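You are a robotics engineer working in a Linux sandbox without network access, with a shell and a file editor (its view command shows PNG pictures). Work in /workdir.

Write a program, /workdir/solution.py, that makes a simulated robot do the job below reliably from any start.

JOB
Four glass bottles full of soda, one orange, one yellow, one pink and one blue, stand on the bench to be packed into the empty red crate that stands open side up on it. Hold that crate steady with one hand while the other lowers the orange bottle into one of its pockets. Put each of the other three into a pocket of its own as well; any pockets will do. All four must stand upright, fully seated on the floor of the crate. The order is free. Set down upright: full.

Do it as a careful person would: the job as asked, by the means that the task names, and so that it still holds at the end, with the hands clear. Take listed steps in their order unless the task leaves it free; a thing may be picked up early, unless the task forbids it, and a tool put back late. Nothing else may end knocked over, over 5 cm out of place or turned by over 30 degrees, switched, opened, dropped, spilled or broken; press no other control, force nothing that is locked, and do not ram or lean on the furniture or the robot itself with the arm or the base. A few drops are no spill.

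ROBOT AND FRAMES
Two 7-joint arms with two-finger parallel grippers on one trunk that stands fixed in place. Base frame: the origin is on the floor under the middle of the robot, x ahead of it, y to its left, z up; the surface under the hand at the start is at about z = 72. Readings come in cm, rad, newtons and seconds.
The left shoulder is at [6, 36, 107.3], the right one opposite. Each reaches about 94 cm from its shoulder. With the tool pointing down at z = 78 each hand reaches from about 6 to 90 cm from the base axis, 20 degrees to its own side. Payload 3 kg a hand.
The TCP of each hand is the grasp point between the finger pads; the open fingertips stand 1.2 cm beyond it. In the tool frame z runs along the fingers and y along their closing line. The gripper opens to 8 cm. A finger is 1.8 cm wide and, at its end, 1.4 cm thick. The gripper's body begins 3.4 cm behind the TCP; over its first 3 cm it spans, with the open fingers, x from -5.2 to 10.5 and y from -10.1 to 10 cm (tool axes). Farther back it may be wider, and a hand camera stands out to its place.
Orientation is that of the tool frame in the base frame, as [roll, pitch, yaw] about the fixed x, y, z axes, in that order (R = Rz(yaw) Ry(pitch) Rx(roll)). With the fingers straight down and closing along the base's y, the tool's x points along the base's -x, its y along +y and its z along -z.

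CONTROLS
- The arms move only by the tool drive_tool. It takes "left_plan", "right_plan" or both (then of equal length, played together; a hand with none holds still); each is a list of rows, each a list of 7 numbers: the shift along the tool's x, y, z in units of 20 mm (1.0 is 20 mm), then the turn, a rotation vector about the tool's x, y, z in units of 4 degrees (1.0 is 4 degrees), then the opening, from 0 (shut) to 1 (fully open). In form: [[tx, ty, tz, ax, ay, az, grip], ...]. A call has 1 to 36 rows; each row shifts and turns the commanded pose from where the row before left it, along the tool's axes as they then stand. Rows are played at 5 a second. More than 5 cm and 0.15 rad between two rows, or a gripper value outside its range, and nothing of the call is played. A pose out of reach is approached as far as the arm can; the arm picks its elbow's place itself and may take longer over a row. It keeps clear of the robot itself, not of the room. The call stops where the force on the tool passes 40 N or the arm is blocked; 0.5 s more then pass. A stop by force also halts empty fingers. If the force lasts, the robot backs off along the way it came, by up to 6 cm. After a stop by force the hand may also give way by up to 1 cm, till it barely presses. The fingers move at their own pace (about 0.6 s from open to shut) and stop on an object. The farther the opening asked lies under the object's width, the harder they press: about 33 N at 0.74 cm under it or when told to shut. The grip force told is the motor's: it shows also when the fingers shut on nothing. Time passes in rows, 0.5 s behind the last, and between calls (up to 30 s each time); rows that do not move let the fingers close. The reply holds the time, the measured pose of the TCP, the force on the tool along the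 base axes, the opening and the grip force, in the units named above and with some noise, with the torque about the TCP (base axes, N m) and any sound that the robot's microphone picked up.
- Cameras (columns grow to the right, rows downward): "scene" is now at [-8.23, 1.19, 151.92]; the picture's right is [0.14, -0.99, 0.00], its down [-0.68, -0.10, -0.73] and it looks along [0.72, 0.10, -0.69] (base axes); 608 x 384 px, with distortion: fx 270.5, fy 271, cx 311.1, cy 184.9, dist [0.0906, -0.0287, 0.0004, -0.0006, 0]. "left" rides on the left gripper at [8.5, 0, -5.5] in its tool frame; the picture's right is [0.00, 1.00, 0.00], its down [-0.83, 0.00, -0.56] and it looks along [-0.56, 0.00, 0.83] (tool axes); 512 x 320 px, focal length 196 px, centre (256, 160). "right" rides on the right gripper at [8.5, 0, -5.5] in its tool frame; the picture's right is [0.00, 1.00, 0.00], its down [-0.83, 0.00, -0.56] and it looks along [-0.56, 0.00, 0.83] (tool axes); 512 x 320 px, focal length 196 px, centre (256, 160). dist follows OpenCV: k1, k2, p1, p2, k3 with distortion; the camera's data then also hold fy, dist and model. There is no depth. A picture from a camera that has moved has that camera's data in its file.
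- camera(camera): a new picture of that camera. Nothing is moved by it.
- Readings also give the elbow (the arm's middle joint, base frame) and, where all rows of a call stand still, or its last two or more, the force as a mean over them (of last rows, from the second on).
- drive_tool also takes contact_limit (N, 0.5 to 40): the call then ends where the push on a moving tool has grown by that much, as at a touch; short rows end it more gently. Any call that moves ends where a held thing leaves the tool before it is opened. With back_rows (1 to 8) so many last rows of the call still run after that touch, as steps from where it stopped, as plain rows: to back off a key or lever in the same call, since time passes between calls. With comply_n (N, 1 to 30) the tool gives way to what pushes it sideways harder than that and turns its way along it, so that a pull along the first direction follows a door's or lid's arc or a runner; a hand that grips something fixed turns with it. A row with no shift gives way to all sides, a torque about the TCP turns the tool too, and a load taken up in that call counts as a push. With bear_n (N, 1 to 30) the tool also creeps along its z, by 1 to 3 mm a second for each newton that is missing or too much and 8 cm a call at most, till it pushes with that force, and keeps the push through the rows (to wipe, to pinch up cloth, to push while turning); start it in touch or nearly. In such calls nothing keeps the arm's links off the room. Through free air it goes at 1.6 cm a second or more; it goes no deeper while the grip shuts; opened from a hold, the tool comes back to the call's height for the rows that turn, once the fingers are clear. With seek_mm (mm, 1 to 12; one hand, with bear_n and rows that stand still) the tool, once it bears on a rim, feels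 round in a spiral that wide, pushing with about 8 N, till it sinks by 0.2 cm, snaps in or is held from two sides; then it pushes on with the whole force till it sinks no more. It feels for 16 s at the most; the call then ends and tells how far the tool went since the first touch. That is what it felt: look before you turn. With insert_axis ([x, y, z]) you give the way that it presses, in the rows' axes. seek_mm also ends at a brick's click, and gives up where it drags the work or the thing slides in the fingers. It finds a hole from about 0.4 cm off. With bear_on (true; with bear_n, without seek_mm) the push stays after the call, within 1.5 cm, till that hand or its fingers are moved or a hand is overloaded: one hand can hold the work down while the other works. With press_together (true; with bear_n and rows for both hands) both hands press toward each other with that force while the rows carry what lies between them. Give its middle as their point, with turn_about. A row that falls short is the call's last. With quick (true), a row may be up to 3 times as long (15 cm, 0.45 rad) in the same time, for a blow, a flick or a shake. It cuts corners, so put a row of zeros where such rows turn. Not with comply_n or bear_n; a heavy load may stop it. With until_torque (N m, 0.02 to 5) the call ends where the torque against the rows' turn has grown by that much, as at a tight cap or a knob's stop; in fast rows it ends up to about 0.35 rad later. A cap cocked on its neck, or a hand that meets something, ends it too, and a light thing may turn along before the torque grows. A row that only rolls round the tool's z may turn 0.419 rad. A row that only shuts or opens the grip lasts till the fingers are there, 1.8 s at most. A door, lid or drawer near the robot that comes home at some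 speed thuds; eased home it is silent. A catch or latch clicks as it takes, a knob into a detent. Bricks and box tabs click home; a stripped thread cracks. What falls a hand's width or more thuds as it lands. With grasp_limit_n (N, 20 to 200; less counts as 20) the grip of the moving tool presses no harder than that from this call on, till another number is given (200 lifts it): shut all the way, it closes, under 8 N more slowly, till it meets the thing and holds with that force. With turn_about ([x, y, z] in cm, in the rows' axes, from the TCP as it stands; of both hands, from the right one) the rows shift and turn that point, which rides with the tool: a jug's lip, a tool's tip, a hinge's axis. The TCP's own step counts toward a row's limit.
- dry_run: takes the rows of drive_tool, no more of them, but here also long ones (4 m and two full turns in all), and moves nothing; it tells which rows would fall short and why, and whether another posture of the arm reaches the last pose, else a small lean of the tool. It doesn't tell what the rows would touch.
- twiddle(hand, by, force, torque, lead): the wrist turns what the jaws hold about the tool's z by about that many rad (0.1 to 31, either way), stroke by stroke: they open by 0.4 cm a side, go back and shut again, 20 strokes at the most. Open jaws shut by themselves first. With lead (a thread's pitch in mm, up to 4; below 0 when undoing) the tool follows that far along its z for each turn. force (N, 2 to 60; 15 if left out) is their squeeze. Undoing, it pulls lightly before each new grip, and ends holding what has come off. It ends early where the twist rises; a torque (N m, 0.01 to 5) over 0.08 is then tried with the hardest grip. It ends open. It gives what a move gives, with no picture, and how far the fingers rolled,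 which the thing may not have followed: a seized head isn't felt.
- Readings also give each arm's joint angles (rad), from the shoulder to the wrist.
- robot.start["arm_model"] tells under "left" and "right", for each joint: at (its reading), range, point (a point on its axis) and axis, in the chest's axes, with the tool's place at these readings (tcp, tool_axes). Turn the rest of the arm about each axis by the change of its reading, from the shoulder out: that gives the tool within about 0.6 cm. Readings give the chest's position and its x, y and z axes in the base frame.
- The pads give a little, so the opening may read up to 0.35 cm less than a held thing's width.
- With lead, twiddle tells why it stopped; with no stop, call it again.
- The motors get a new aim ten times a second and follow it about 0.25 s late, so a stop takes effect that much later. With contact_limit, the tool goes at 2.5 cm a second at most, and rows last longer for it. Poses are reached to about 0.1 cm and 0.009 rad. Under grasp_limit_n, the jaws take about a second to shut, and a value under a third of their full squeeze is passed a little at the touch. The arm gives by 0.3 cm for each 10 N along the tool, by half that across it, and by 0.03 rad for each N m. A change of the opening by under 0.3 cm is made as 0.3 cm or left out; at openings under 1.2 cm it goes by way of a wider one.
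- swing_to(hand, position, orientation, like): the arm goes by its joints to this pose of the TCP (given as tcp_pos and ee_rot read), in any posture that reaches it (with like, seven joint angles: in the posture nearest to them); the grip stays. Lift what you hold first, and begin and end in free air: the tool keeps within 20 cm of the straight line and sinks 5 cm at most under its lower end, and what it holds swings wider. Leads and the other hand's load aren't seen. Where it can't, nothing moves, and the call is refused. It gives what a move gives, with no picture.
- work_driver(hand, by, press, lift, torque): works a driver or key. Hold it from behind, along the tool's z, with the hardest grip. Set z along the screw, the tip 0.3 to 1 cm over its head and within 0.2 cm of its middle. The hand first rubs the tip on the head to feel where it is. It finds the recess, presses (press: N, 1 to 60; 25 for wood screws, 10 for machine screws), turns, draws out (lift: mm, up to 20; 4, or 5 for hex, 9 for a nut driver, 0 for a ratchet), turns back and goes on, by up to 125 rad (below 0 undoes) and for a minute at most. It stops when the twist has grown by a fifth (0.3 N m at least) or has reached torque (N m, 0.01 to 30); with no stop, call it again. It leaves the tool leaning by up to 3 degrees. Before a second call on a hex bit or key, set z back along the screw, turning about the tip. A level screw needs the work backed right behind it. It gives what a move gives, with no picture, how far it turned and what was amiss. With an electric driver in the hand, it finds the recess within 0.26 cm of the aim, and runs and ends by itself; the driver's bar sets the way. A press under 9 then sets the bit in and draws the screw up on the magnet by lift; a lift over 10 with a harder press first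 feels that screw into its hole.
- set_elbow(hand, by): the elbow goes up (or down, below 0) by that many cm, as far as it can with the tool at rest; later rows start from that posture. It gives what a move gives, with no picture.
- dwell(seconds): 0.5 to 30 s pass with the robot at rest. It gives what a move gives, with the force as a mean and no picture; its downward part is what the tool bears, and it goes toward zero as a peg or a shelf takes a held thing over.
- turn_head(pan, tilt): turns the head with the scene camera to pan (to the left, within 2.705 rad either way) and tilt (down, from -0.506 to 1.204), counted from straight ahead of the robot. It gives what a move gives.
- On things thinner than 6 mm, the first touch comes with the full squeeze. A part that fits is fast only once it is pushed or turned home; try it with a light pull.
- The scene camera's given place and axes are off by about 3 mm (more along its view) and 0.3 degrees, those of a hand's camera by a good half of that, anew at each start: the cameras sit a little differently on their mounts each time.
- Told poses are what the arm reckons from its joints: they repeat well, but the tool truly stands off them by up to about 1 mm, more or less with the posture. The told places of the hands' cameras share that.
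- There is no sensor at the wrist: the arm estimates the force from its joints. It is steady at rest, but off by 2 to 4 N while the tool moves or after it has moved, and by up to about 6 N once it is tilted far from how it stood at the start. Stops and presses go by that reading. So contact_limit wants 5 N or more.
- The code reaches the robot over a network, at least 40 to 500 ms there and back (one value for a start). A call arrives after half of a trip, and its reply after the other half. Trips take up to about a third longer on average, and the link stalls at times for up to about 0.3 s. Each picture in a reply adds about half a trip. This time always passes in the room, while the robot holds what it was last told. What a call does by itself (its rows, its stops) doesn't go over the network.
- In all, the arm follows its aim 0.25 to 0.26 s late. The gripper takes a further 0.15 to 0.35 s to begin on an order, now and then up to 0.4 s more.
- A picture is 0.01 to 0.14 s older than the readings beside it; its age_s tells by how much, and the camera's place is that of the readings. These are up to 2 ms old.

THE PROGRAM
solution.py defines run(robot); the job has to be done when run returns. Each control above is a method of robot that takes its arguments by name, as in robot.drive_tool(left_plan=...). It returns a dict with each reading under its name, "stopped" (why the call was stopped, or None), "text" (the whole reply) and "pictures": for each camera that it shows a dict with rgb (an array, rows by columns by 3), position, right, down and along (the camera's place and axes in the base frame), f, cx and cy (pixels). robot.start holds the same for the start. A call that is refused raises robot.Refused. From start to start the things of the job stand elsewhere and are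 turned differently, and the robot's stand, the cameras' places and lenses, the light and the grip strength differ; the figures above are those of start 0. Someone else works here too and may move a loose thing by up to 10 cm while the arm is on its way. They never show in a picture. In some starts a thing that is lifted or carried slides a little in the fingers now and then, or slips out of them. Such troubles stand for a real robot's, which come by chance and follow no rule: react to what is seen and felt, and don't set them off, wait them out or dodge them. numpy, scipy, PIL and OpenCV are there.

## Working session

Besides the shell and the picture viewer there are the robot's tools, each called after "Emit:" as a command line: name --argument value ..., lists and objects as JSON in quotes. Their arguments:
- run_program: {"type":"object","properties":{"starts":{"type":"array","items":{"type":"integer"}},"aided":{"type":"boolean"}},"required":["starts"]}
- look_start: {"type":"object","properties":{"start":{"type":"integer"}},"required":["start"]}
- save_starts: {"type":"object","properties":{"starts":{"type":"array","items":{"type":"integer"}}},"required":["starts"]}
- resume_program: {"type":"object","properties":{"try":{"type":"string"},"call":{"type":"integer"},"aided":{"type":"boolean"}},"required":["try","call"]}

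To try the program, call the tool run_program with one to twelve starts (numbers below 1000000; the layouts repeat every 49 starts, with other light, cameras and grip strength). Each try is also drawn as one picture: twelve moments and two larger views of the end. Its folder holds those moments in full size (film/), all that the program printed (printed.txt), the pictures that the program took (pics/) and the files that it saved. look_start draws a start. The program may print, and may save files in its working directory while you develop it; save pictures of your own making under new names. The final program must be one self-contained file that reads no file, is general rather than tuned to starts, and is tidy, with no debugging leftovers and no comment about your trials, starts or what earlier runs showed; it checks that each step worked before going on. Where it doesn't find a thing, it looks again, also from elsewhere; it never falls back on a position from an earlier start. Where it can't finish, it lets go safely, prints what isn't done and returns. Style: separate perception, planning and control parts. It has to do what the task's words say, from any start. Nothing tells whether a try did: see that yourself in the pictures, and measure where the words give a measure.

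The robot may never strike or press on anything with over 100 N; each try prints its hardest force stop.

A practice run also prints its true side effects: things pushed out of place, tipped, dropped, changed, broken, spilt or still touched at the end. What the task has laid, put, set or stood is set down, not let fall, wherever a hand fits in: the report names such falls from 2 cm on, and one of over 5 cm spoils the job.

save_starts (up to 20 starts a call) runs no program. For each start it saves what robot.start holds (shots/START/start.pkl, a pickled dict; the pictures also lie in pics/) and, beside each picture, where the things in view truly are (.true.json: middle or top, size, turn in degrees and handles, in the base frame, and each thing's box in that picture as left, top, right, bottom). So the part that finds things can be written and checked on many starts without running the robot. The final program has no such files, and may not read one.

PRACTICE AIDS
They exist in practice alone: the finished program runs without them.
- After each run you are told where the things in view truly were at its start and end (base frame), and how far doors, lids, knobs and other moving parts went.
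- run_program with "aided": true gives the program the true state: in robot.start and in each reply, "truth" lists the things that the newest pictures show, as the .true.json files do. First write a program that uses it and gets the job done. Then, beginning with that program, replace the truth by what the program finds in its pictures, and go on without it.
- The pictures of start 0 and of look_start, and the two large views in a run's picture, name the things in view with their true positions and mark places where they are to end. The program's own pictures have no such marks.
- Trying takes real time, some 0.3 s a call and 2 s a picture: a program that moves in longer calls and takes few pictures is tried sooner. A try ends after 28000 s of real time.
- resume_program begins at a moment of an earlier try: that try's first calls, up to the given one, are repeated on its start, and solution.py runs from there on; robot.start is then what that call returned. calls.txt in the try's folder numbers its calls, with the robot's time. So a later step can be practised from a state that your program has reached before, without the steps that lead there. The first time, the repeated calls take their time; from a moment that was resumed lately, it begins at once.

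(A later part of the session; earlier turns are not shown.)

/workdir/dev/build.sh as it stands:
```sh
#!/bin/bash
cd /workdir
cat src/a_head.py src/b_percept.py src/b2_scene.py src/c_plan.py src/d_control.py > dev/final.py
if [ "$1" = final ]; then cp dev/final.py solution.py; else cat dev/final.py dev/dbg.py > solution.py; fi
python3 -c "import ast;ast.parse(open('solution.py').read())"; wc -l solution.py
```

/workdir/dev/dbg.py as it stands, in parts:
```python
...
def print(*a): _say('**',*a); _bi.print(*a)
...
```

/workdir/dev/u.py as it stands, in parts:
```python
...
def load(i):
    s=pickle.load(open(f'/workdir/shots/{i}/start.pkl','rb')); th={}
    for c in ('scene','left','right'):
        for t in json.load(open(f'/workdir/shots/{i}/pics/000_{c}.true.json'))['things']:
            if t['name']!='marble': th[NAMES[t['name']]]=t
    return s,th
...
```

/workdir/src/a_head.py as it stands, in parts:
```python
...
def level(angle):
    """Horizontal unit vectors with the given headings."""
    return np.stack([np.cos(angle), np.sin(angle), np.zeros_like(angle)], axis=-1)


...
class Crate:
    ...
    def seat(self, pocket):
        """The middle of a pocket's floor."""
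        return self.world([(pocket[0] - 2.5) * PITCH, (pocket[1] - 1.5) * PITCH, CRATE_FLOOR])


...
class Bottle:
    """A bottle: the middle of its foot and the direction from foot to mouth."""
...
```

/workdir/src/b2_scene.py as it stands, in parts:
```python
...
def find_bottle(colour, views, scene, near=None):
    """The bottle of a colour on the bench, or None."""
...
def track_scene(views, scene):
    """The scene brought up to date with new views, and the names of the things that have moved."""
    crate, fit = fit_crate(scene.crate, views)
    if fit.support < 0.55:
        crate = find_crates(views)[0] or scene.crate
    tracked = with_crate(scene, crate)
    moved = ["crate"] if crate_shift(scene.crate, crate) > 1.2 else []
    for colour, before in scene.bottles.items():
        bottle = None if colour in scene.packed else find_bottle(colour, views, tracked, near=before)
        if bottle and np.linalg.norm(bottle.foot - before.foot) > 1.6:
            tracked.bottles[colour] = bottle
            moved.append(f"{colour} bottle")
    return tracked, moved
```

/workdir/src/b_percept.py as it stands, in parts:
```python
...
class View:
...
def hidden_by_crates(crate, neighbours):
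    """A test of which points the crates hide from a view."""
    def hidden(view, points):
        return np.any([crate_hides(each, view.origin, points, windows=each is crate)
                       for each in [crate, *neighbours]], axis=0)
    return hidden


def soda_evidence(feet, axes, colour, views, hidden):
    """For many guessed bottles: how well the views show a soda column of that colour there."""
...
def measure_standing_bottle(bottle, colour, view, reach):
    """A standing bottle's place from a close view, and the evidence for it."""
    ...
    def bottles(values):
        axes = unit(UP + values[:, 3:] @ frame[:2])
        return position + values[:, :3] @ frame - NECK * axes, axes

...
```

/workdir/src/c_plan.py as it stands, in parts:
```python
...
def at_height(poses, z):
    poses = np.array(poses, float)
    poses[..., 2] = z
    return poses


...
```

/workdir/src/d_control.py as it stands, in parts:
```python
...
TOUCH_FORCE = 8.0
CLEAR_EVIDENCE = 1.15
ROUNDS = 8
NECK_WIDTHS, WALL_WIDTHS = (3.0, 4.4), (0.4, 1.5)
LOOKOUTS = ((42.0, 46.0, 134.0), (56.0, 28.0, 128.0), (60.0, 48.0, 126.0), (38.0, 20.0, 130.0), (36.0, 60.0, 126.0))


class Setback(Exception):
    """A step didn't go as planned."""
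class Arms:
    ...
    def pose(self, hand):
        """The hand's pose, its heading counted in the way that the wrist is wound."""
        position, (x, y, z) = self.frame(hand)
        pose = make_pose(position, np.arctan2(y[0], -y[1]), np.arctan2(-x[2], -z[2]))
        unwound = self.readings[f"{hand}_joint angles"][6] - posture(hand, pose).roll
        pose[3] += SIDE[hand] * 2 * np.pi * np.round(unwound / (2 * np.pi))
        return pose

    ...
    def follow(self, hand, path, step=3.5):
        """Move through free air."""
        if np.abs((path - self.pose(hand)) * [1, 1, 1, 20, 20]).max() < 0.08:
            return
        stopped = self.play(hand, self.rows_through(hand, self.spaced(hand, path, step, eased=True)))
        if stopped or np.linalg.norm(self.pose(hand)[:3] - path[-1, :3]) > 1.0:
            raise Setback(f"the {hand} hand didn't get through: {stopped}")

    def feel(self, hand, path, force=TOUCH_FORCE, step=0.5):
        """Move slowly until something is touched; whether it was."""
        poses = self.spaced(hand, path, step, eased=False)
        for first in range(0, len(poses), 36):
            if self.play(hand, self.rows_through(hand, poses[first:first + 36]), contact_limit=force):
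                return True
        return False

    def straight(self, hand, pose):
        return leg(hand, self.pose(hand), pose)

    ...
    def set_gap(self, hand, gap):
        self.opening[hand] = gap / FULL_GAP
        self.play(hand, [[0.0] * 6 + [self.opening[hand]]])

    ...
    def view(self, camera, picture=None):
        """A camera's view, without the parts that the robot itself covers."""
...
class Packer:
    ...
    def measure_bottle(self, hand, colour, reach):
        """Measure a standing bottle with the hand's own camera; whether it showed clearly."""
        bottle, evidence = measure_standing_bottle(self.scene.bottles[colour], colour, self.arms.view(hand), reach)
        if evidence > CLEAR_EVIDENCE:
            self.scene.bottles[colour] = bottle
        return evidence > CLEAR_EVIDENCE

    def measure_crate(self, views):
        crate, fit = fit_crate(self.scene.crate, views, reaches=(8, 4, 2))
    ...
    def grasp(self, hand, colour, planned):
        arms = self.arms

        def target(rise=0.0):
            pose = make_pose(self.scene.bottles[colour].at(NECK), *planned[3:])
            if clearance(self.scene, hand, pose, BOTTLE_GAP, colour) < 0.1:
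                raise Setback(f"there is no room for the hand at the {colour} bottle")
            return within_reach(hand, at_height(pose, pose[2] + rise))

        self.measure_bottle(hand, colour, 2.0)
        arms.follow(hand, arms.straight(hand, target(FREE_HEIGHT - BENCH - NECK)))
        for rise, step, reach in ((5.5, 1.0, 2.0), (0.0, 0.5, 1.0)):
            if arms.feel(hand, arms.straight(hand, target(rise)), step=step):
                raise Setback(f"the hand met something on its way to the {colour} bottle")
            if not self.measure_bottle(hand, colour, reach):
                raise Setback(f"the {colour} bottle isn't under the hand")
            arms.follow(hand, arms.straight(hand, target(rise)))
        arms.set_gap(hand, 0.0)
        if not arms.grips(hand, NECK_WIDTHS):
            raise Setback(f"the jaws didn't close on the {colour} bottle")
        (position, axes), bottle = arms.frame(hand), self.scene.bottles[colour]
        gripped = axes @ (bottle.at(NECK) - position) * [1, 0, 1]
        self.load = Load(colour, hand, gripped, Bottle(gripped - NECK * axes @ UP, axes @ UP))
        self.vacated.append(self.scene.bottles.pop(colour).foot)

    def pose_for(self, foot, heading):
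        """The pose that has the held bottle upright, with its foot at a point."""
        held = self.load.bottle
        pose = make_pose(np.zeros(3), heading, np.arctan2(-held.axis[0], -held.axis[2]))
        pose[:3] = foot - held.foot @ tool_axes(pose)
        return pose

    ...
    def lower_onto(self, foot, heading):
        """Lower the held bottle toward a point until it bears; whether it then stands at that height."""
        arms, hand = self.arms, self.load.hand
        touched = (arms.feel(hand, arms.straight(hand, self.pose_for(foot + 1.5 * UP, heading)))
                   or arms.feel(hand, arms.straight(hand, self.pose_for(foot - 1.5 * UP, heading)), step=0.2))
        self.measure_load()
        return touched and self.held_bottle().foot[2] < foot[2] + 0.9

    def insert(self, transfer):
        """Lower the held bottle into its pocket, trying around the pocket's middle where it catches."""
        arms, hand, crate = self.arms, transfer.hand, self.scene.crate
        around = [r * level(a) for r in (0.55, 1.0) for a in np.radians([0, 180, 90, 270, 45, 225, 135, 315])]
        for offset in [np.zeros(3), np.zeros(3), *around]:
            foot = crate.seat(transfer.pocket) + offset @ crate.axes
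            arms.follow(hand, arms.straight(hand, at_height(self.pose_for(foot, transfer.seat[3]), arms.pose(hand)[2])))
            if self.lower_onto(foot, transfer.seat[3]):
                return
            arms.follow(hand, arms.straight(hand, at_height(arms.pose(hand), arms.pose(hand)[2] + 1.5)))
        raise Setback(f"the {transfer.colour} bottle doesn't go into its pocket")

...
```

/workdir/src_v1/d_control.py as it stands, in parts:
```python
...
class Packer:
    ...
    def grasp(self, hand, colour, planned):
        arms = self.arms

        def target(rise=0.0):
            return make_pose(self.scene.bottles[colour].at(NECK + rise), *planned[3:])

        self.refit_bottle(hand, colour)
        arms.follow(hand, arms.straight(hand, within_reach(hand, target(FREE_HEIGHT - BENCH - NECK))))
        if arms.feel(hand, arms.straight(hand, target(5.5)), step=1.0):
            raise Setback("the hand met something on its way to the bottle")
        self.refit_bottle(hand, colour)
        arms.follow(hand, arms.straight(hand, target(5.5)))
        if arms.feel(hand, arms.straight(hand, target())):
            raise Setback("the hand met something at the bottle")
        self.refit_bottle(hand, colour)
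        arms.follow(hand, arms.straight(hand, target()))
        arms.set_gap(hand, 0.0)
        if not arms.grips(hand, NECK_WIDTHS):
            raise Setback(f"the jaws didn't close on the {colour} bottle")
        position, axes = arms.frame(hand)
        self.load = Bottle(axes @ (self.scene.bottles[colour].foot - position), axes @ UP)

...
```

```bash
cd /workdir && python3 - <<'EOF'
p='src/b2_scene.py'; s=open(p).read()
s=s.replace('''    for colour, before in scene.bottles.items():
        bottle = None if colour in scene.packed else find_bottle(colour, views, tracked, near=before)
        if bottle and np.linalg.norm(bottle.foot - before.foot) > 1.6:
            tracked.bottles[colour] = bottle
            moved.append(f"{colour} bottle")
''','''    for colour, before in scene.bottles.items():
        bottle = None if colour in scene.packed else find_bottle(colour, views, tracked, near=before)
        if bottle:
            old, new = soda_evidence(np.array([before.foot, bottle.foot]), np.array([before.axis, bottle.axis]),
                                     colour, views, hidden_by_crates(crate, scene.neighbours))
            if old < 0.6 * new and np.linalg.norm(bottle.foot - before.foot) > 1.5:
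                tracked.bottles[colour] = bottle
                moved.append(f"{colour} bottle")
''')
open(p,'w').write(s)

p='src/d_control.py'; s=open(p).read()
s=s.replace('''        if evidence > CLEAR_EVIDENCE:
            load.bottle = Bottle(axes @ (bottle.foot - position), axes @ bottle.axis)
''','''        if evidence > CLEAR_EVIDENCE:
            seen = Bottle(axes @ (bottle.foot - position), axes @ bottle.axis)
            axis = seen.axis if seen.axis @ load.bottle.axis < np.cos(CLEAR_SLANT) else load.bottle.axis
            load.bottle = Bottle(load.gripped - ((load.gripped - seen.foot) @ seen.axis) * axis, axis)
''')
s=s.replace('CLEAR_EVIDENCE = 1.15\n','CLEAR_EVIDENCE = 1.15\nCLEAR_SLANT = np.radians(3.0)\n')
s=s.replace('''        for rise, step, reach in ((5.5, 1.0, 2.0), (0.0, 0.5, 1.0)):
            if arms.feel(hand, arms.straight(hand, target(rise)), step=step):
                raise Setback(f"the hand met something on its way to the {colour} bottle")
            if not self.measure_bottle(hand, colour, reach):
                raise Setback(f"the {colour} bottle isn't under the hand")
            arms.follow(hand, arms.straight(hand, target(rise)))
        arms.set_gap(hand, 0.0)
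''','''        if arms.feel(hand, arms.straight(hand, target(5.5)), step=1.0):
            raise Setback(f"the hand met something on its way to the {colour} bottle")
        if not self.measure_bottle(hand, colour, 2.0):
            raise Setback(f"the {colour} bottle isn't under the hand")
        arms.follow(hand, arms.straight(hand, target(5.5)))
        if arms.feel(hand, arms.straight(hand, target())):
            raise Setback(f"the hand met something at the {colour} bottle")
        if measure_standing_bottle(self.scene.bottles[colour], colour, arms.view(hand), 0.5)[1] < CLEAR_EVIDENCE:
            raise Setback(f"the {colour} bottle isn't between the jaws")
        arms.follow(hand, arms.straight(hand, target()))
        arms.set_gap(hand, 0.0)
''')
s=s.replace('''        around = [r * level(a) for r in (0.55, 1.0) for a in np.radians([0, 180, 90, 270, 45, 225, 135, 315])]
        for offset in [np.zeros(3), np.zeros(3), *around]:
            foot = crate.seat(transfer.pocket) + offset @ crate.axes
''','''        for ahead, aside in SEARCH_OFFSETS:
            foot = crate.seat(transfer.pocket) + ahead * level(heading) + aside * level(heading + np.pi / 2)
''')
s=s.replace('''        arms, hand, crate = self.arms, transfer.hand, self.scene.crate
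''','''        arms, hand, heading, crate = self.arms, transfer.hand, transfer.seat[3], self.scene.crate
''')
s=s.replace('''            arms.follow(hand, arms.straight(hand, at_height(self.pose_for(foot, transfer.seat[3]), arms.pose(hand)[2])))
            if self.lower_onto(foot, transfer.seat[3]):''','''            arms.follow(hand, arms.straight(hand, at_height(self.pose_for(foot, heading), arms.pose(hand)[2])))
            if self.lower_onto(foot, heading):''')
s=s.replace('''ROUNDS = 8
''','''ROUNDS = 8
# Where to try round a pocket's middle, ahead and aside; a held bottle's foot is least certain ahead.
SEARCH_OFFSETS = sorted(((0.55 * i, 0.55 * j) for i in range(-2, 3) for j in range(-1, 2)),
                        key=lambda offset: np.hypot(offset[0], 1.3 * offset[1]))
''')
open(p,'w').write(s)
EOF
dev/build.sh
```

```text
1365 solution.py
```

Emit:
run_program --starts '[13,14,15,16,17,18,19,20,21,22,23,24]'

```text
start 13: the program ran to its end; ended at 360 s after 170 calls; force stops 0; side effects: none; picture: runs/009_start13/film.png
truly, at the start (base frame, cm): spare crate middle [67.0, 9.6, 89.5], turned -79.0 degrees; full orange soda middle [57.4, 49.9, 83.4], turned -9.0 degrees; full lemon soda middle [69.0, 38.0, 83.4], turned -90.0 degrees; full rose soda middle [55.5, -47.2, 83.4], turned 50.0 degrees; full blueberry soda middle [72.5, -21.7, 83.4], turned 90.0 degrees
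truly, at the end (base frame, cm): spare crate middle [66.9, 9.5, 89.5], turned -79.0 degrees; full orange soda middle [69.5, 13.5, 84.2], turned -9.0 degrees; full lemon soda middle [64.4, 5.5, 84.2], turned -134.0 degrees; full rose soda middle [65.6, -1.7, 84.2], turned 56.0 degrees; full blueberry soda middle [72.3, -0.1, 84.2], turned -25.0 degrees
truly, parts that move: marble slides from 0 (shut) to 53 (open) mm: 53 at the start, 53 to 53 on the way, 53 at the end
The orange bottle stands in pocket (2, 2).
The yellow bottle stands in pocket (3, 1).
The pink bottle stands in pocket (4, 1).
The blue bottle stands in pocket (4, 2).

start 14: the program ran to its end; ended at 328 s after 169 calls; force stops 0; side effects: blueberry soda broken; spilled 250 ml or g; blueberry soda was dropped, not set down; something was spilt; picture: runs/009_start14/film.png
truly, at the start (base frame, cm): spare crate middle [67.3, -0.8, 89.5], turned 94.0 degrees; full orange soda middle [53.0, 28.0, 83.4], turned -90.0 degrees; full lemon soda middle [71.9, 34.4, 83.4], turned 145.0 degrees; full rose soda middle [53.0, -33.0, 83.4], turned -90.0 degrees; full blueberry soda middle [56.4, -41.6, 83.4], turned -6.0 degrees
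truly, at the end (base frame, cm): spare crate middle [67.2, -0.9, 89.5], turned 93.0 degrees; full orange soda middle [70.5, 2.9, 84.2], turned -34.0 degrees; full lemon soda middle [63.5, 2.5, 84.2], turned 139.0 degrees; full rose soda middle [64.2, -4.5, 84.2], turned -95.0 degrees; full blueberry soda middle [802.6, -4083.3, -5988.9], turned 147.0 degrees
truly, parts that move: marble slides from 0 (shut) to 53 (open) mm: 53 at the start, 53 to 53 on the way, 53 at the end
The orange bottle stands in pocket (2, 2).
The yellow bottle stands in pocket (2, 1).
The pink bottle stands in pocket (3, 1).
Setback: the right hand didn't get through: stopped in row 18 (right hand): the held thing left the tool; the commanded pose is now the measured one.

start 15: the program crashed; ended at 966 s after 510 calls; force stops 3, the hardest at 53 N; side effects: orange soda tipped; rose soda broken; spilled 249 ml or g; rose soda was dropped, not set down; orange soda was dropped, not set down; something was spilt; picture: runs/009_start15/film.png
truly, at the start (base frame, cm): spare crate middle [49.7, 7.9, 89.5], turned -3.0 degrees; full orange soda middle [53.1, 45.1, 83.4], turned 108.0 degrees; full lemon soda middle [68.5, 30.2, 83.4], turned -6.0 degrees; full rose soda middle [44.0, -35.6, 83.4], turned -178.0 degrees; full blueberry soda middle [49.0, -49.8, 83.4], turned -22.0 degrees
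truly, at the end (base frame, cm): spare crate middle [49.8, 7.5, 89.5], turned -3.0 degrees; full orange soda middle [43.3, 11.4, 91.5], turned -25.0 degrees; full lemon soda middle [68.5, 30.2, 83.4], turned -6.0 degrees; full rose soda middle [789.2, -3979.5, -5988.6], turned 149.0 degrees; full blueberry soda middle [48.7, -49.8, 83.4], turned -17.0 degrees; seat pad middle [61.0, 75.3, 107.3], its own corners [[53.9, 96.4, 107.3], [43.7, 63.0, 107.5], [67.4, 54.9, 107.3], [77.6, 88.3, 107.4]], 100% lying open
truly, parts that move: marble slides from 0 (shut) to 53 (open) mm: 53 at the start, 53 to 53 on the way, 53 at the end
Setback: the orange bottle doesn't go into its pocket.
Setback: the left hand didn't get through: stopped in row 17 (left hand): the held thing left the tool; the commanded pose is now the measured one.
Setback: the right hand didn't get through: stopped in row 10 (right hand): the force on the tool passed its limit at 53 N (the readings are from after the stop); the commanded pose is now the measured one.
Setback: the right hand didn't get through: stopped in row 6 (right hand): the held thing left the tool; the commanded pose is now the measured one.
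Setback: the blue bottle doesn't go into its pocket.
Setback: the right hand didn't get through: stopped in row 6 (right hand): the held thing left the tool; the commanded pose is now the measured one.
Setback: the right hand didn't get through: stopped in row 10 (right hand): the force on the tool passed its limit at 49 N (the readings are from after the stop); the commanded pose is now the measured one.
Setback: the right hand didn't get through: stopped in row 9 (right hand): the force on the tool passed its limit at 48 N (the readings are from after the stop); the commanded pose is now the measured one.
Traceback (most recent call last):
  File "solution.py", line 1361, in run
    try: _run(_P)
         ~~~~^^^^
  File "solution.py", line 1293, in run
    Packer(robot).pack_all()
    ~~~~~~~~~~~~~~~~~~~~~~^^
  File "solution.py", line 1289, in pack_all
    self.go_to_lookout(hand)
    ~~~~~~~~~~~~~~~~~~^^^^^^
  File "solution.py", line 1053, in go_to_lookout
    self.arms.follow(hand, self.arms.straight(hand, make_pose([x, y * SIDE[hand], z], np.pi, -0.12)))
    ~~~~~~~~~~~~~~~~^^^^^^^^^^^^^^^^^^^^^^^^^^^^^^^^^^^^^^^^^^^^^^^^^^^^^^^^^^^^^^^^^^^^^^^^^^^^^^^^^
  File "solution.py", line 977, in follow
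    raise Setback(f"the {hand} hand didn't get through: {stopped}")
<run_path>.Setback: the right hand didn't get through: stopped in row 19 (right hand): the held thing left the tool; the commanded pose is now the measured one

start 16: the program ran to its end; ended at 319 s after 146 calls; force stops 0; side effects: none; picture: runs/009_start16/film.png
truly, at the start (base frame, cm): spare crate middle [60.8, -5.9, 89.5], turned -174.0 degrees; full orange soda middle [46.5, 23.4, 83.4], turned 22.0 degrees; full lemon soda middle [67.1, 24.8, 83.4], turned 93.0 degrees; full rose soda middle [57.5, -31.3, 83.4], turned 84.0 degrees; full blueberry soda middle [66.3, -32.2, 83.4], turned -70.0 degrees
truly, at the end (base frame, cm): spare crate middle [60.7, -6.0, 89.5], turned -174.0 degrees; full orange soda middle [63.8, -2.4, 84.2], turned 21.0 degrees; full lemon soda middle [57.6, -10.0, 84.2], turned 97.0 degrees; full rose soda middle [57.2, -2.8, 84.2], turned 85.0 degrees; full blueberry soda middle [64.3, -9.3, 84.2], turned -72.0 degrees
truly, parts that move: marble slides from 0 (shut) to 53 (open) mm: 53 at the start, 53 to 53 on the way, 53 at the end
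The orange bottle stands in pocket (3, 2).
The yellow bottle stands in pocket (2, 1).
The pink bottle stands in pocket (2, 2).
The blue bottle stands in pocket (3, 1).

start 17: the program ran to its end; ended at 336 s after 176 calls; force stops 0; side effects: none; picture: runs/009_start17/film.png
truly, at the start (base frame, cm): spare crate middle [69.0, 3.0, 89.5], turned -90.0 degrees; full orange soda middle [46.4, 44.6, 83.4], turned -24.0 degrees; full lemon soda middle [69.3, 40.5, 83.4], turned 94.0 degrees; full rose soda middle [49.0, -16.3, 83.4], turned -155.0 degrees; full blueberry soda middle [79.1, -32.1, 83.4], turned 0.0 degrees
truly, at the end (base frame, cm): spare crate middle [69.0, 3.0, 89.5], turned -90.0 degrees; full orange soda middle [72.4, 6.3, 84.2], turned -24.0 degrees; full lemon soda middle [65.9, 13.3, 84.2], turned 99.0 degrees; full rose soda middle [65.7, -0.3, 84.2], turned -34.0 degrees; full blueberry soda middle [66.0, -7.4, 84.2], turned -18.0 degrees
truly, parts that move: marble slides from 0 (shut) to 53 (open) mm: 53 at the start, 53 to 53 on the way, 53 at the end
The orange bottle stands in pocket (2, 2).
Setback: the yellow bottle isn't between the jaws.
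The yellow bottle stands in pocket (1, 1).
The pink bottle stands in pocket (3, 1).
The blue bottle stands in pocket (4, 1).

start 18: the program ran to its end; ended at 317 s after 150 calls; force stops 0; side effects: none; picture: runs/009_start18/film.png
truly, at the start (base frame, cm): spare crate middle [51.5, -1.3, 89.5], turned 16.0 degrees; full orange soda middle [39.6, 32.5, 83.4], turned 65.0 degrees; full lemon soda middle [59.0, 28.0, 83.4], turned -90.0 degrees; full rose soda middle [57.9, -46.4, 83.4], turned -77.0 degrees; full blueberry soda middle [42.1, -29.8, 83.4], turned -173.0 degrees; marble middle [42.1, -29.8, 92.3], slid to 5.3 (shut 0.0, open 5.3)
truly, at the end (base frame, cm): spare crate middle [51.4, -1.4, 89.5], turned 16.0 degrees; full orange soda middle [53.9, 2.8, 84.2], turned 64.0 degrees; full lemon soda middle [55.6, -3.6, 84.2], turned -93.0 degrees; full rose soda middle [49.3, -5.7, 84.2], turned -79.0 degrees; full blueberry soda middle [47.1, 1.0, 84.2], turned -174.0 degrees; seat pad middle [66.0, 70.3, 107.3], its own corners [[58.9, 91.4, 107.3], [48.7, 58.0, 107.5], [72.4, 49.9, 107.3], [82.6, 83.3, 107.4]], 100% lying open
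truly, parts that move: marble slides from 0 (shut) to 53 (open) mm: 53 at the start, 53 to 53 on the way, 53 at the end
The orange bottle stands in pocket (3, 2).
The yellow bottle stands in pocket (3, 1).
The pink bottle stands in pocket (2, 1).
The blue bottle stands in pocket (2, 2).

start 19: the program ran to its end; ended at 440 s after 189 calls; force stops 0; side effects: none; picture: runs/009_start19/film.png
truly, at the start (base frame, cm): spare crate middle [65.5, 7.0, 89.5], turned -88.0 degrees; full orange soda middle [60.1, 38.7, 83.4], turned 165.0 degrees; full lemon soda middle [73.1, 48.4, 83.4], turned -89.0 degrees; full rose soda middle [58.6, -30.6, 83.4], turned 90.0 degrees; full blueberry soda middle [68.8, -26.9, 83.4], turned 112.0 degrees
truly, at the end (base frame, cm): spare crate middle [65.5, 6.9, 89.5], turned -88.0 degrees; full orange soda middle [61.7, 13.8, 91.9], turned 151.0 degrees; full lemon soda middle [69.0, 10.8, 84.2], turned -106.0 degrees; full rose soda middle [69.4, 3.7, 84.2], turned 96.0 degrees; full blueberry soda middle [62.0, 3.4, 84.2], turned 118.0 degrees
truly, parts that move: marble slides from 0 (shut) to 53 (open) mm: 53 at the start, 53 to 53 on the way, 53 at the end
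Setback: the orange bottle left the jaws.
The yellow bottle stands in pocket (2, 2).
The pink bottle stands in pocket (3, 2).
The blue bottle stands in pocket (3, 1).

start 20: the program ran to its end; ended at 326 s after 154 calls; force stops 0; side effects: none; picture: runs/009_start20/film.png
truly, at the start (base frame, cm): spare crate middle [65.1, -5.3, 89.5], turned -89.0 degrees; full orange soda middle [42.3, 22.3, 83.4], turned 0.0 degrees; full lemon soda middle [78.8, 39.3, 83.4], turned 83.0 degrees; full rose soda middle [42.6, -20.7, 83.4], turned 91.0 degrees; full blueberry soda middle [52.6, -45.1, 83.4], turned 81.0 degrees
truly, at the end (base frame, cm): spare crate middle [65.1, -5.2, 89.5], turned -89.0 degrees; full orange soda middle [61.6, 5.1, 84.2], turned -7.0 degrees; full lemon soda middle [68.5, -1.7, 84.2], turned 82.0 degrees; full rose soda middle [68.4, 5.1, 84.2], turned 118.0 degrees; full blueberry soda middle [68.6, -8.6, 84.2], turned 81.0 degrees
truly, parts that move: marble slides from 0 (shut) to 53 (open) mm: 53 at the start, 53 to 53 on the way, 53 at the end
The orange bottle stands in pocket (1, 1).
The yellow bottle stands in pocket (2, 2).
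The pink bottle stands in pocket (1, 2).
The blue bottle stands in pocket (3, 2).

start 21: the program ran to its end; ended at 348 s after 147 calls; force stops 0; side effects: none; picture: runs/009_start21/film.png
truly, at the start (base frame, cm): spare crate middle [59.0, 3.0, 89.5], turned -90.0 degrees; full orange soda middle [38.6, 23.7, 83.4], turned 33.0 degrees; full lemon soda middle [59.0, 33.0, 83.4], turned -90.0 degrees; full rose soda middle [37.9, -31.6, 83.4], turned -77.0 degrees; full blueberry soda middle [54.0, -33.0, 83.4], turned -3.0 degrees; marble middle [38.6, 23.7, 92.3], slid to 5.3 (shut 0.0, open 5.3)
truly, at the end (base frame, cm): spare crate middle [58.9, 2.9, 89.5], turned -90.0 degrees; full orange soda middle [62.3, 6.5, 84.2], turned 32.0 degrees; full lemon soda middle [62.5, -7.3, 84.2], turned -38.0 degrees; full rose soda middle [55.8, 6.5, 84.2], turned -56.0 degrees; full blueberry soda middle [62.6, -0.8, 84.2], turned -6.0 degrees
truly, parts that move: marble slides from 0 (shut) to 53 (open) mm: 53 at the start, 53 to 53 on the way, 53 at the end
The orange bottle stands in pocket (2, 2).
The yellow bottle stands in pocket (4, 2).
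The pink bottle stands in pocket (2, 1).
The blue bottle stands in pocket (3, 2).

start 22: the program ran to its end; ended at 668 s after 288 calls; force stops 0; side effects: none; picture: runs/009_start22/film.png
truly, at the start (base frame, cm): spare crate middle [58.6, -6.0, 89.5], turned 86.0 degrees; full orange soda middle [60.8, 33.8, 83.4], turned -176.0 degrees; full lemon soda middle [46.7, 36.9, 83.4], turned -75.0 degrees; full rose soda middle [37.4, -24.1, 83.4], turned -89.0 degrees; full blueberry soda middle [45.3, -45.0, 83.4], turned 150.0 degrees; marble middle [37.4, -24.1, 92.3], slid to 5.3 (shut 0.0, open 5.3)
truly, at the end (base frame, cm): spare crate middle [58.6, -6.0, 89.5], turned 86.0 degrees; full orange soda middle [55.7, 4.4, 84.2], turned -178.0 degrees; full lemon soda middle [62.4, -3.0, 84.2], turned -76.0 degrees; full rose soda middle [61.2, -16.2, 84.2], turned -124.0 degrees; full blueberry soda middle [55.0, -9.6, 84.2], turned 150.0 degrees; seat pad middle [66.0, 70.3, 107.3], its own corners [[58.9, 91.4, 107.3], [48.7, 58.0, 107.5], [72.4, 49.9, 107.3], [82.6, 83.3, 107.4]], 100% lying open
truly, parts that move: marble slides from 0 (shut) to 53 (open) mm: 53 at the start, 53 to 53 on the way, 53 at the end
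The orange bottle stands in pocket (4, 2).
The yellow bottle stands in pocket (3, 1).
Setback: there is no room for the hand at the pink bottle.
Setback: there is no room for the hand at the pink bottle.
The blue bottle stands in pocket (2, 2).
Setback: there is no room for the hand at the pink bottle.
Setback: there is no room for the hand at the pink bottle.
Setback: there is no room for the hand at the pink bottle.
Setback: there is no room for the hand at the pink bottle.
Setback: there is no room for the hand at the pink bottle.
The pink bottle stands in pocket (1, 1).

start 23: the program ran to its end; ended at 316 s after 147 calls; force stops 0; side effects: none; picture: runs/009_start23/film.png
truly, at the start (base frame, cm): spare crate middle [60.6, 3.8, 89.5], turned 180.0 degrees; full orange soda middle [48.4, 26.5, 83.4], turned 90.0 degrees; full lemon soda middle [56.5, 35.0, 83.4], turned 83.0 degrees; full rose soda middle [56.1, -49.7, 83.4], turned -85.0 degrees; full blueberry soda middle [59.4, -30.9, 83.4], turned 98.0 degrees
truly, at the end (base frame, cm): spare crate middle [60.6, 3.8, 89.5], turned 180.0 degrees; full orange soda middle [71.1, 7.4, 84.2], turned -128.0 degrees; full lemon soda middle [57.1, 0.3, 84.2], turned 36.0 degrees; full rose soda middle [57.1, 7.1, 84.2], turned -86.0 degrees; full blueberry soda middle [64.1, 7.2, 84.2], turned 98.0 degrees
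truly, parts that move: marble slides from 0 (shut) to 53 (open) mm: 53 at the start, 53 to 53 on the way, 53 at the end
The orange bottle stands in pocket (4, 2).
The yellow bottle stands in pocket (2, 1).
The pink bottle stands in pocket (2, 2).
The blue bottle stands in pocket (3, 2).

start 24: the program ran to its end; ended at 384 s after 185 calls; force stops 0; side effects: none; picture: runs/009_start24/film.png
truly, at the start (base frame, cm): spare crate middle [58.5, 6.2, 89.5], turned 176.0 degrees; full orange soda middle [57.3, 43.9, 83.4], turned 11.0 degrees; full lemon soda middle [78.9, 29.0, 83.4], turned 168.0 degrees; full rose soda middle [51.1, -28.6, 83.4], turned -98.0 degrees; full blueberry soda middle [48.1, -43.0, 83.4], turned 3.0 degrees; marble middle [51.1, -28.6, 92.3], slid to 5.3 (shut 0.0, open 5.3)
truly, at the end (base frame, cm): spare crate middle [58.5, 6.2, 89.5], turned 176.0 degrees; full orange soda middle [48.5, 10.2, 84.2], turned 24.0 degrees; full lemon soda middle [55.0, 3.1, 84.2], turned 166.0 degrees; full rose soda middle [62.2, 9.5, 84.2], turned -95.0 degrees; full blueberry soda middle [61.7, 2.4, 84.2], turned 1.0 degrees
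truly, parts that move: marble slides from 0 (shut) to 53 (open) mm: 53 at the start, 53 to 53 on the way, 53 at the end
The orange bottle stands in pocket (1, 2).
Setback: the left hand didn't get through: stopped in row 5 (left hand): the held thing left the tool; the commanded pose is now the measured one.
The yellow bottle stands in pocket (2, 1).
The pink bottle stands in pocket (3, 2).
The blue bottle stands in pocket (3, 1).
```

```bash
cd /workdir; cat > dev/show.sh <<'EOF'
#!/bin/bash
# show.sh run from,to
grep -n "" /workdir/runs/$1/dbg.txt | sed -n $2p | grep -v "find_bottle" | sed 's/pack\///; s/  */ /g; s/stopped in row \([0-9]*\) ([a-z]* hand): \(.\{0,36\}\).*/STOP\1 \2/; s/\[[0-9.]*s\]//; s/q7 [-0-9.]*//; s/measure_//; s/_bottle//' | cut -c1-${3:-150}
EOF
chmod +x dev/show.sh; n=$(grep -n "left the tool" runs/009_start14/dbg.txt | head -1 | cut -d: -f1); dev/show.sh 009_start14 $((n-16)),$((n+2)); echo; n=$(grep -n "Setback" runs/009_start19/dbg.txt | head -1 | cut -d: -f1); dev/show.sh 009_start19 $((n-32)),$((n+2)); echo; n=$(grep -n "Setback" runs/009_start24/dbg.txt | head -1 | cut -d: -f1); dev/show.sh 009_start24 $((n-8)),$((n+2)); grep "find_bottle yellow" runs/009_start24/dbg.txt
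```

```text
137:** The pink bottle stands in pocket (3, 1).
138: #125 t249.8 go_to_lookout/follow l n1 [42.0, 46.04, 133.98] F[-3.6, 1.5, -0.8] w5.25  
139: #126 t251.1 set_gap r n1 [64.49, -4.07, 116.0] F[-0.3, 1.0, -1.0] w6.45  
140: #127 t254.8 travel/follow r n15 [55.72, -41.43, 115.99] F[1.4, 1.2, -0.5] w6.45  
141: #128 t255.6 travel/follow r n1 [55.98, -41.46, 115.97] F[-0.2, 0.6, -0.4] w6.45  
142: >131 fit_crate 66.96 -0.82 -86.5 sup 0.82 sp [0.09 0.05] 
144: >132 standing blue [ 56.32 -41.61 72. ] ev 1.71 
145: #133 t257.9 grasp/follow r n1 [56.25, -41.58, 115.98] F[-1.0, 1.3, 0.1] w6.45  
146: #134 t265.8 grasp/feel r n18 [56.24, -41.6, 97.99] F[0.1, 1.0, 1.0] w6.45  
147: >135 standing blue [ 56.42 -41.64 72. ] ev 2.37 
148: #136 t267.1 grasp/follow r n1 [56.37, -41.61, 98.0] F[0.0, 1.2, 0.6] w6.45  
149: #137 t270.1 grasp/feel r n12 [56.52, -41.66, 92.47] F[-0.2, 1.6, 0.9] w6.45  
150: >138 standing blue [ 56.42 -41.64 72. ] ev 2.32 
151: #139 t271.3 grasp/follow r n1 [56.41, -41.66, 92.46] F[-0.1, 1.6, 0.3] w6.45  
152: #140 t273.1 grasp/set_gap r n1 [56.43, -41.62, 92.47] F[-0.2, 2.2, 0.5] w3.71  
153: #141 t277.2 carry/rise/follow r n20 [56.37, -41.79, 127.93] F[-0.4, 1.1, -0.7] w1.13  STOP18 the held thing left the tool; the co
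154:** Setback: the right hand didn't get through: STOP18 the held thing left the tool; the co
155: #142 t278.5 clear_hands/let_go/set_gap r n1 [56.39, -41.79, 127.95] F[-0.1, 1.1, -1.0] w5.23  

34: >31 standing orange [60.21 38.6 72. ] ev 2.02 
35: #32 t80.2 grasp/follow l n1 [60.17, 38.58, 97.94] F[-0.1, -0.3, 1.0] w6.39  
36: #33 t83.4 grasp/feel l n11 [60.14, 38.55, 92.62] F[0.7, 0.3, 1.9] w6.39  
37: >34 standing orange [60.26 38.63 72. ] ev 1.57 
38: #35 t85.2 grasp/follow l n1 [60.26, 38.67, 92.43] F[0.4, 0.6, 1.3] w6.39  
39: #36 t86.8 grasp/set_gap l n1 [60.25, 38.67, 92.44] F[-0.2, 1.3, 1.4] w3.55  
40: #37 t91.8 carry/rise/follow l n20 [60.43, 38.55, 130.46] F[0.0, 0.6, -7.0] w3.33  
41: >38 held orange d [ 0. 0. -2.03] tilt 6.8 ev 1.20 
42: >41 fit_crate 65.45 6.93 -88.1 sup 0.79 sp [0.04 0.05] 
46: #42 t99.8 carry/follow l n16 [61.99, 10.19, 130.56] F[1.6, 1.9, -6.6] w3.33  
47: >43 held orange d [ 0.03 0.07 -2.06] tilt 9.0 ev 1.13 
48: >43 fit_crate 65.43 6.61 -88.1 sup 0.81 sp [0.04 0.07] 
49: #44 t104.8 carry/follow l n13 [61.97, 10.07, 113.98] F[0.2, 0.7, -5.3] w3.33  
50: >45 held orange d [ 0.06 -0.01 -2.03] tilt 3.8 ev 1.39 
51: >45 fit_crate 65.44 6.69 -88.1 sup 0.76 sp [0.04 0.05] 
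52: #46 t108.2 carry/follow l n5 [61.93, 10.1, 113.96] F[0.7, 0.2, -6.3] w3.33  
53: #47 t110.0 insert/lower_onto/feel l n35 [61.92, 10.05, 112.97] F[0.7, 1.2, -3.5] w3.33  STOP4 the force on the tool changed by as 
54: >48 held orange d [ 0.01 -0.21 -2.06] tilt 0.9 ev 1.18 
55: #49 t113.3 insert/follow l n5 [61.9, 10.07, 114.46] F[0.0, 1.2, -6.6] w3.33  
56: #50 t114.5 insert/follow l n1 [61.64, 9.69, 114.49] F[0.7, 1.6, -5.5] w3.33  
57: #51 t116.6 insert/lower_onto/feel l n36 [61.62, 9.67, 113.01] F[1.1, 1.0, -5.1] w3.33  STOP5 the force on the tool changed by as 
58: >52 held orange d [ 0.02 -0.12 -2.25] tilt 2.6 ev 1.27 
59: #53 t119.8 insert/follow l n5 [61.56, 9.71, 114.55] F[0.5, 0.9, -7.0] w3.33  
60: #54 t121.8 insert/follow l n5 [62.33, 10.51, 114.45] F[-0.6, -0.3, -5.5] w3.33  
61: #55 t123.9 insert/lower_onto/feel l n35 [62.37, 10.47, 112.9] F[1.2, 0.2, -4.9] w3.33  STOP6 the force on the tool changed by as 
62: >56 held orange d [ 0.16 -0.05 -1.76] tilt 4.8 ev 1.21 
63: #57 t127.3 insert/follow l n5 [62.35, 10.53, 114.37] F[0.9, 0.5, -6.0] w3.33  
64: #58 t129.3 insert/follow l n5 [62.41, 9.57, 114.36] F[0.1, 1.4, -5.2] w3.33  
65: #59 t133.2 insert/lower_onto/feel l n36 [62.35, 9.62, 108.43] F[0.6, 0.6, 0.8] w0.0  STOP13 the held thing left the tool; the co
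66:** Setback: the orange bottle left the jaws.
67: #60 t134.9 clear_hands/let_go/set_gap l n1 [62.33, 9.61, 108.43] F[0.8, 0.4, 1.0] w5.19  
68: #61 t137.5 clear_hands/let_go/rise/follow l n8 [62.35, 9.59, 116.05] F[0.4, 0.7, -1.1] w5.19  

79: >71 standing yellow [78.91 28.84 72. ] ev 1.66 
80: #72 t148.2 grasp/follow l n1 [78.99, 28.9, 115.99] F[-1.6, 1.4, -1.0] w6.4  
81: #73 t156.2 grasp/feel l n18 [78.93, 28.89, 98.06] F[-1.3, 1.0, 2.2] w6.4  
82: >74 standing yellow [78.91 28.82 72. ] ev 2.07 
83: #75 t159.7 grasp/feel l n12 [78.97, 28.78, 92.49] F[0.2, 2.4, 1.4] w6.4  
84: >76 standing yellow [79.06 28.72 72. ] ev 1.51 
85: #77 t161.9 grasp/set_gap l n1 [78.95, 28.72, 92.53] F[-0.4, 3.3, 1.3] w3.53  
86: #78 t163.4 carry/rise/follow l n21 [78.93, 28.77, 100.79] F[-0.7, -0.2, 1.6] w0.0  STOP5 the held thing left the tool; the co
87:** Setback: the left hand didn't get through: STOP5 the held thing left the tool; the co
88: #79 t164.9 clear_hands/let_go/set_gap l n1 [78.91, 28.76, 100.78] F[-0.2, -0.9, -0.4] w5.18  
89: #80 t167.8 clear_hands/let_go/rise/follow l n11 [78.87, 28.79, 115.92] F[0.0, 0.2, 0.4] w5.18  
   >10 find_bottle yellow [78.99 29.02 72.  ] [0. 0. 1.] [0.3s]
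   >16 find_bottle yellow [78.83 28.69 72.  ] [0. 0. 1.] [0.1s]
   >22 find_bottle yellow None None [0.1s]
   >40 find_bottle yellow None None [0.1s]
   >70 find_bottle yellow [78.8  28.59 72.  ] [0. 0. 1.] [0.1s]
   >89 find_bottle yellow [79.35 29.   72.  ] [0. 0. 1.] [0.2s]
   >96 find_bottle yellow [79.22 28.75 72.  ] [0. 0. 1.] [0.1s]
```

```bash
cd /workdir && dev/show.sh 009_start15 28,62 130; echo ...; grep -n "Setback\|passed its\|left the tool" runs/009_start15/dbg.txt | grep -v Setback | sed 's/pack\///; s/  */ /g' | cut -c1-170
```

```text
31: >25 plan_packing |orange left c2.8 (1, 2) h237>132 l-6 |pink right c1.7 (2, 2) h226>230 l0 |blue right c1.8 (3, 2) h214>230 l0
32: #26 t73.9 go_to_lookout/follow r n9 [42.02, -45.96, 134.0] F[0.1, -0.9, -0.8] w7.99  
33: #27 t75.2 set_gap l n1 [36.13, 60.02, 125.96] F[-2.8, 1.6, -0.5] w6.39  
34: #28 t78.5 travel/follow l n13 [52.72, 44.51, 116.07] F[-4.1, -0.5, 0.3] w6.39  
35: #29 t79.4 travel/follow l n1 [52.73, 44.57, 115.98] F[-4.2, 2.0, -0.5] w6.39  
36: >32 fit_crate 49.60 7.55 -2.8 sup 0.90 sp [0.06 0.05] 
40: #33 t81.9 hold_crate/set_gap r n1 [42.01, -45.98, 133.98] F[-0.5, -1.0, -0.8] w5.0  
41: #34 t86.4 hold_crate/travel/follow r n19 [66.58, -7.46, 116.03] F[-0.5, -0.7, -0.3] w5.0  
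42: #35 t87.3 hold_crate/travel/follow r n1 [66.74, -7.56, 115.99] F[-0.9, -0.4, -0.4] w5.0  
43: >38 fit_crate 49.59 7.51 -2.9 sup 0.81 sp [0.04 0.05] 
47: #39 t90.3 hold_crate/follow r n6 [66.76, -7.51, 110.56] F[-1.3, -0.1, -0.1] w5.0  
48: #40 t93.0 hold_crate/feel r n10 [66.73, -7.6, 105.94] F[0.5, 0.2, -0.3] w5.0  
49: >42 fit_crate 49.53 7.49 -2.9 sup 0.86 sp [0.05 0.04] 
50: #43 t95.5 hold_crate/set_gap r n1 [66.73, -7.55, 105.93] F[1.8, 2.9, 0.0] w0.82  
51: >44 standing orange [52.75 45.37 72. ] ev 1.05 
52: #45 t103.7 grasp/feel l n18 [52.64, 44.55, 98.04] F[-2.2, 0.0, 2.1] w6.39  
53: >46 standing orange [53. 45.27 72. ] ev 1.33 
54: #47 t104.9 grasp/follow l n1 [52.93, 45.23, 98.01] F[-2.1, 0.2, 1.2] w6.39  
55: #48 t108.0 grasp/feel l n12 [53.02, 45.31, 92.47] F[-0.9, 1.8, 0.5] w6.39  
56: >49 standing orange [52.9 45.37 72. ] ev 1.29 
57: #50 t109.1 grasp/follow l n1 [52.99, 45.2, 92.48] F[-1.6, 1.6, -0.7] w6.39  
58: #51 t110.9 grasp/set_gap l n1 [53.01, 45.2, 92.49] F[-0.7, 0.6, -0.6] w3.71  
59: #52 t115.6 carry/rise/follow l n20 [52.94, 45.4, 130.52] F[-2.7, 1.1, -6.2] w3.5  
60: >53 held orange d [-0.06 -0. -2.32] tilt 0.4 ev 1.52 
61: >56 fit_crate 49.56 7.44 -3.1 sup 0.74 sp [0.05 0.05] 
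...
145: #135 t240.8 clear_hands/put_back/rise/follow l n17 [38.33, 12.56, 130.38] F[-2.1, 2.6, -0.2] w0.0 q7 -0.258 stopped in row 17 (left hand): the held thing left the to
204: #187 t346.5 carry/follow r n14 [46.59, 11.45, 122.69] F[-0.8, 0.0, -5.5] w3.4 q7 0.038 stopped in row 10 (right hand): the force on the tool passed its limit at 53 N
261: #238 t448.8 carry/rise/follow r n20 [43.37, -35.48, 101.77] F[-0.8, -0.2, -1.1] w0.0 q7 -0.583 stopped in row 6 (right hand): the held thing left the tool; the comma
438: #401 t749.7 carry/rise/follow r n20 [48.34, -49.72, 101.63] F[-0.6, 0.5, -1.3] w0.0 q7 -0.782 stopped in row 6 (right hand): the held thing left the tool; the comman
494: #450 t846.1 carry/follow r n14 [46.35, 11.5, 121.51] F[-1.9, 0.8, -4.0] w3.64 q7 -0.007 stopped in row 10 (right hand): the force on the tool passed its limit at 49 
559: #509 t961.4 carry/follow r n13 [46.63, 11.47, 122.52] F[0.3, -0.3, -6.8] w3.4 q7 -0.019 stopped in row 9 (right hand): the force on the tool passed its limit at 48 N
561: #510 t965.9 go_to_lookout/follow r n21 [42.28, -40.75, 132.97] F[-0.3, -0.2, 0.4] w0.0 q7 0.119 stopped in row 19 (right hand): the held thing left the tool; the com
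```

```bash
cd /workdir && cat > dev/slides.py <<'EOF'
import re,sys,glob,numpy as np
for pat in sys.argv[1:]:
  for d in sorted(glob.glob(f'/workdir/runs/{pat}*'),key=lambda s:int(s.split('start')[-1])):
    try: L=open(d+'/dbg.txt').read().split('\n')
    except Exception: continue
    G=[]; cur=None
    for l in L:
        if 'grasp/set_gap' in l: cur=[re.search(r' w([\d.]+)',l)[1]+':']; G.append(cur); w=None
        elif cur is not None and re.match(r'\s+#',l) and ('carry' in l or 'lower_onto' in l):
            w=re.search(r' w([\d.]+)',l)[1]
            if 'left the tool' in l: cur.append('OUT'); cur=None
        elif cur is not None and 'measure_held' in l:
            dz=float(re.search(r' d \[(.*?)\]',l)[1].split()[2])
            if len(cur)<6: cur.append(f'{-dz:.1f}'.replace('-0.0','0.0'))
            if len(cur)==2: cur[0]+=w
        elif cur is not None and 'let_go' in l: cur.append('>'+str(w)); cur=None
    if G: print(d.split('start')[-1].rjust(3),' | '.join(' '.join(g) for g in G))
EOF
python3 dev/slides.py 007 008 009
```

```text
  2 3.63:3.63 -0.1 0.0 0.0 -0.1 -0.1 >3.61 | 3.53:3.51 0.1 0.3 0.5 0.1 0.8 >3.4 | 3.61:3.61 0.0 -0.1 -0.1 -0.3 -0.1 >3.59 | 3.55:3.55 0.2 0.0 0.5 0.0 0.6 >3.44
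  3 3.6:3.6 0.0 -0.1 -0.2 0.0 -0.3 >3.6 | 3.53:3.53 0.2 0.1 0.5 0.3 -0.3 >3.53 | 3.56:3.56 0.1 0.1 0.1 0.1 -0.5 >3.56 | 3.6:3.6 0.3 -0.2 -0.2 -0.3 0.2 >3.6
  4 3.61:3.61 -0.1 0.0 -0.1 -0.1 -0.1 >3.61 | 3.61:3.61 -0.1 -0.2 0.2 0.1 0.2 >3.52 | 3.55:3.49 0.1 0.3 0.2 0.3 0.1 >3.44 | 3.54:3.54 0.0 0.0 0.0 0.1 0.0 >3.52
  5 3.59:3.59 0.7 0.0 0.0 -0.2 0.2 >3.39 | 3.59:3.59 0.1 0.0 0.6 0.5 0.8 >3.43 | 3.55:3.55 -0.2 -0.2 -0.2 -0.1 -0.1 >3.55 | 3.59:3.59 -0.2 -0.1 0.0 -0.1 -0.1 >3.59
  1 3.72:3.72 -0.1 0.5 0.5 0.7 >3.48 | 3.57:3.54 0.2 0.2 0.2 0.2 0.2 >3.54 | 3.54:3.36 0.7 0.8 0.7 0.7 >3.36 | 3.66:3.54 -0.1 -0.1 -0.1 0.0 >3.54
  6 3.62:3.62 -0.1 -0.1 -0.1 0.1 >3.49 | 3.66:3.66 -0.5 0.2 0.1 0.1 >3.57 | 3.59:3.37 0.9 1.0 1.0 1.1 >3.37 | 3.67:3.67 0.2 0.4 0.0 0.6 >3.52
  7 3.7:3.66 0.1 0.1 0.1 0.1 >3.66 | 3.63:3.44 0.3 0.4 0.6 0.5 0.5 >3.4 | 3.66:3.63 0.0 0.0 -0.2 0.0 >3.59 | 3.63:3.48 0.2 0.1 0.2 0.2 >3.48
  8 3.64:3.6 0.1 0.1 0.1 0.0 >3.54 | 3.67:3.67 0.0 -0.1 0.0 0.0 0.0 >3.6 | 3.62:3.49 0.2 0.2 0.1 -0.3 >3.49 | 3.54:3.52 0.1 0.2 0.2 0.3 >3.52
  9 3.67:3.67 0.0 0.1 0.0 -0.3 >3.67 | 3.67:3.67 0.0 0.0 0.0 -0.1 >3.67 | 3.56:3.51 0.0 0.0 0.1 0.0 >3.51 | 3.62:3.62 0.1 0.1 0.0 0.1 >3.59
 10 3.56:3.53 0.1 0.5 0.6 0.8 >3.35 | 3.64:3.6 0.0 0.0 -0.1 -0.1 >3.6 | 3.67:3.67 0.3 1.0 0.8 0.6 >3.38 | 3.67:3.67 0.2 0.5 0.5 0.5 >3.49
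 11 3.64:3.47 0.3 0.4 0.4 0.4 >3.47 | 3.64:3.64 -0.1 -0.3 0.1 0.2 >3.57 | 3.6:3.6 0.0 -0.1 0.0 0.1 >3.57 | 3.57:3.5 0.1 0.1 0.1 -0.3 >3.5
 12 3.67:3.67 0.0 0.0 -0.1 0.0 >3.67 | 3.6:3.6 -0.1 0.0 -0.1 -0.1 >3.6 | 3.6:3.57 0.3 1.1 1.1 1.2 >3.37 | 3.67:3.6 0.4 0.6 0.5 0.6 0.4 >3.6
 13 3.62:3.62 0.0 -0.1 -0.1 -0.1 >3.62 | 3.65:3.65 -0.1 0.0 0.0 0.0 >3.65 | 3.55:3.36 0.9 0.8 0.9 0.9 1.0 >3.35 | 3.62:3.62 0.1 0.2 0.2 0.2 >3.62
 14 3.6:3.48 0.1 0.7 0.7 0.8 >3.35 | 3.61:3.37 0.6 0.7 0.9 0.9 >3.35 | 3.67:3.61 0.0 0.5 0.7 0.6 1.2 >3.35 | 3.71: OUT
 15 3.71:3.5 2.3 2.3 1.6 1.8 1.7 >3.33 | 3.64:3.6 0.1 0.3 0.7 1.1 >3.37 | 3.54: OUT | 3.71:3.71 0.3 0.1 0.3 0.5 0.6 >3.57 | 3.71: OUT | 3.54:3.5 0.1 0.2 -0.2 0.1 >3.54 | 3.54:3.54 0.2 0.8
 16 3.53:3.53 0.1 0.0 0.0 0.0 >3.53 | 3.57:3.46 0.3 0.3 0.3 0.3 >3.46 | 3.69:3.65 0.3 0.3 -0.1 0.3 >3.65 | 3.65:3.65 0.1 0.1 0.1 0.1 >3.65
 17 3.64:3.64 0.2 0.2 0.2 0.3 >3.64 | 3.58:3.47 0.2 0.3 0.3 0.3 >3.47 | 3.67:3.67 0.2 0.3 0.3 0.3 >3.67 | 3.64:3.64 0.1 0.2 0.2 0.2 >3.64
 18 3.69:3.67 0.0 0.0 0.0 -0.1 >3.67 | 3.69:3.69 0.0 0.0 0.0 0.0 >3.69 | 3.63:3.61 0.0 0.0 0.0 0.1 >3.61 | 3.65:3.65 0.0 0.0 0.0 0.1 >3.65
 19 3.55:3.33 2.0 2.1 2.0 2.1 2.2 OUT | 3.54:3.47 0.2 0.9 1.0 0.8 >3.35 | 3.6:3.49 0.3 0.3 0.9 0.9 >3.35 | 3.6:3.45 0.4 0.5 1.0 0.9 1.4 >3.35
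 20 3.58:3.51 0.1 0.0 0.0 0.2 >3.51 | 3.65:3.65 0.0 0.0 0.0 -0.1 >3.64 | 3.58:3.53 0.2 0.2 -0.2 0.3 >3.53 | 3.67:3.67 0.1 0.1 0.1 0.0 >3.67
 21 3.61:3.58 0.0 0.0 0.0 0.0 >3.58 | 3.63:3.61 0.0 0.0 0.0 0.0 >3.6 | 3.65:3.63 0.0 0.2 0.2 0.1 >3.63 | 3.58:3.5 0.3 0.3 0.2 0.3 >3.5
 22 3.67:3.67 0.1 0.1 0.0 0.1 >3.67 | 3.67:3.67 0.1 0.2 0.1 0.1 >3.67 | 3.53:3.53 -0.4 -0.4 -0.4 -0.3 >3.53 | 3.67:3.67 -0.2 -0.2 -0.2 -0.2 >3.67
 23 3.64:3.64 0.3 -0.1 0.2 0.3 >3.64 | 3.69:3.69 0.3 0.4 0.4 0.3 >3.69 | 3.62:3.62 0.0 0.0 -0.3 0.1 >3.6 | 3.66:3.66 0.1 0.0 0.1 0.1 >3.66
 24 3.53:3.5 0.1 -0.2 0.1 0.1 0.1 >3.5 | 3.53: OUT | 3.5:3.5 0.0 0.0 0.3 0.2 >3.43 | 3.5:3.36 0.8 0.9 0.8 0.9 >3.36 | 3.67:3.53 0.7 0.8 0.8 0.9 >3.53
```

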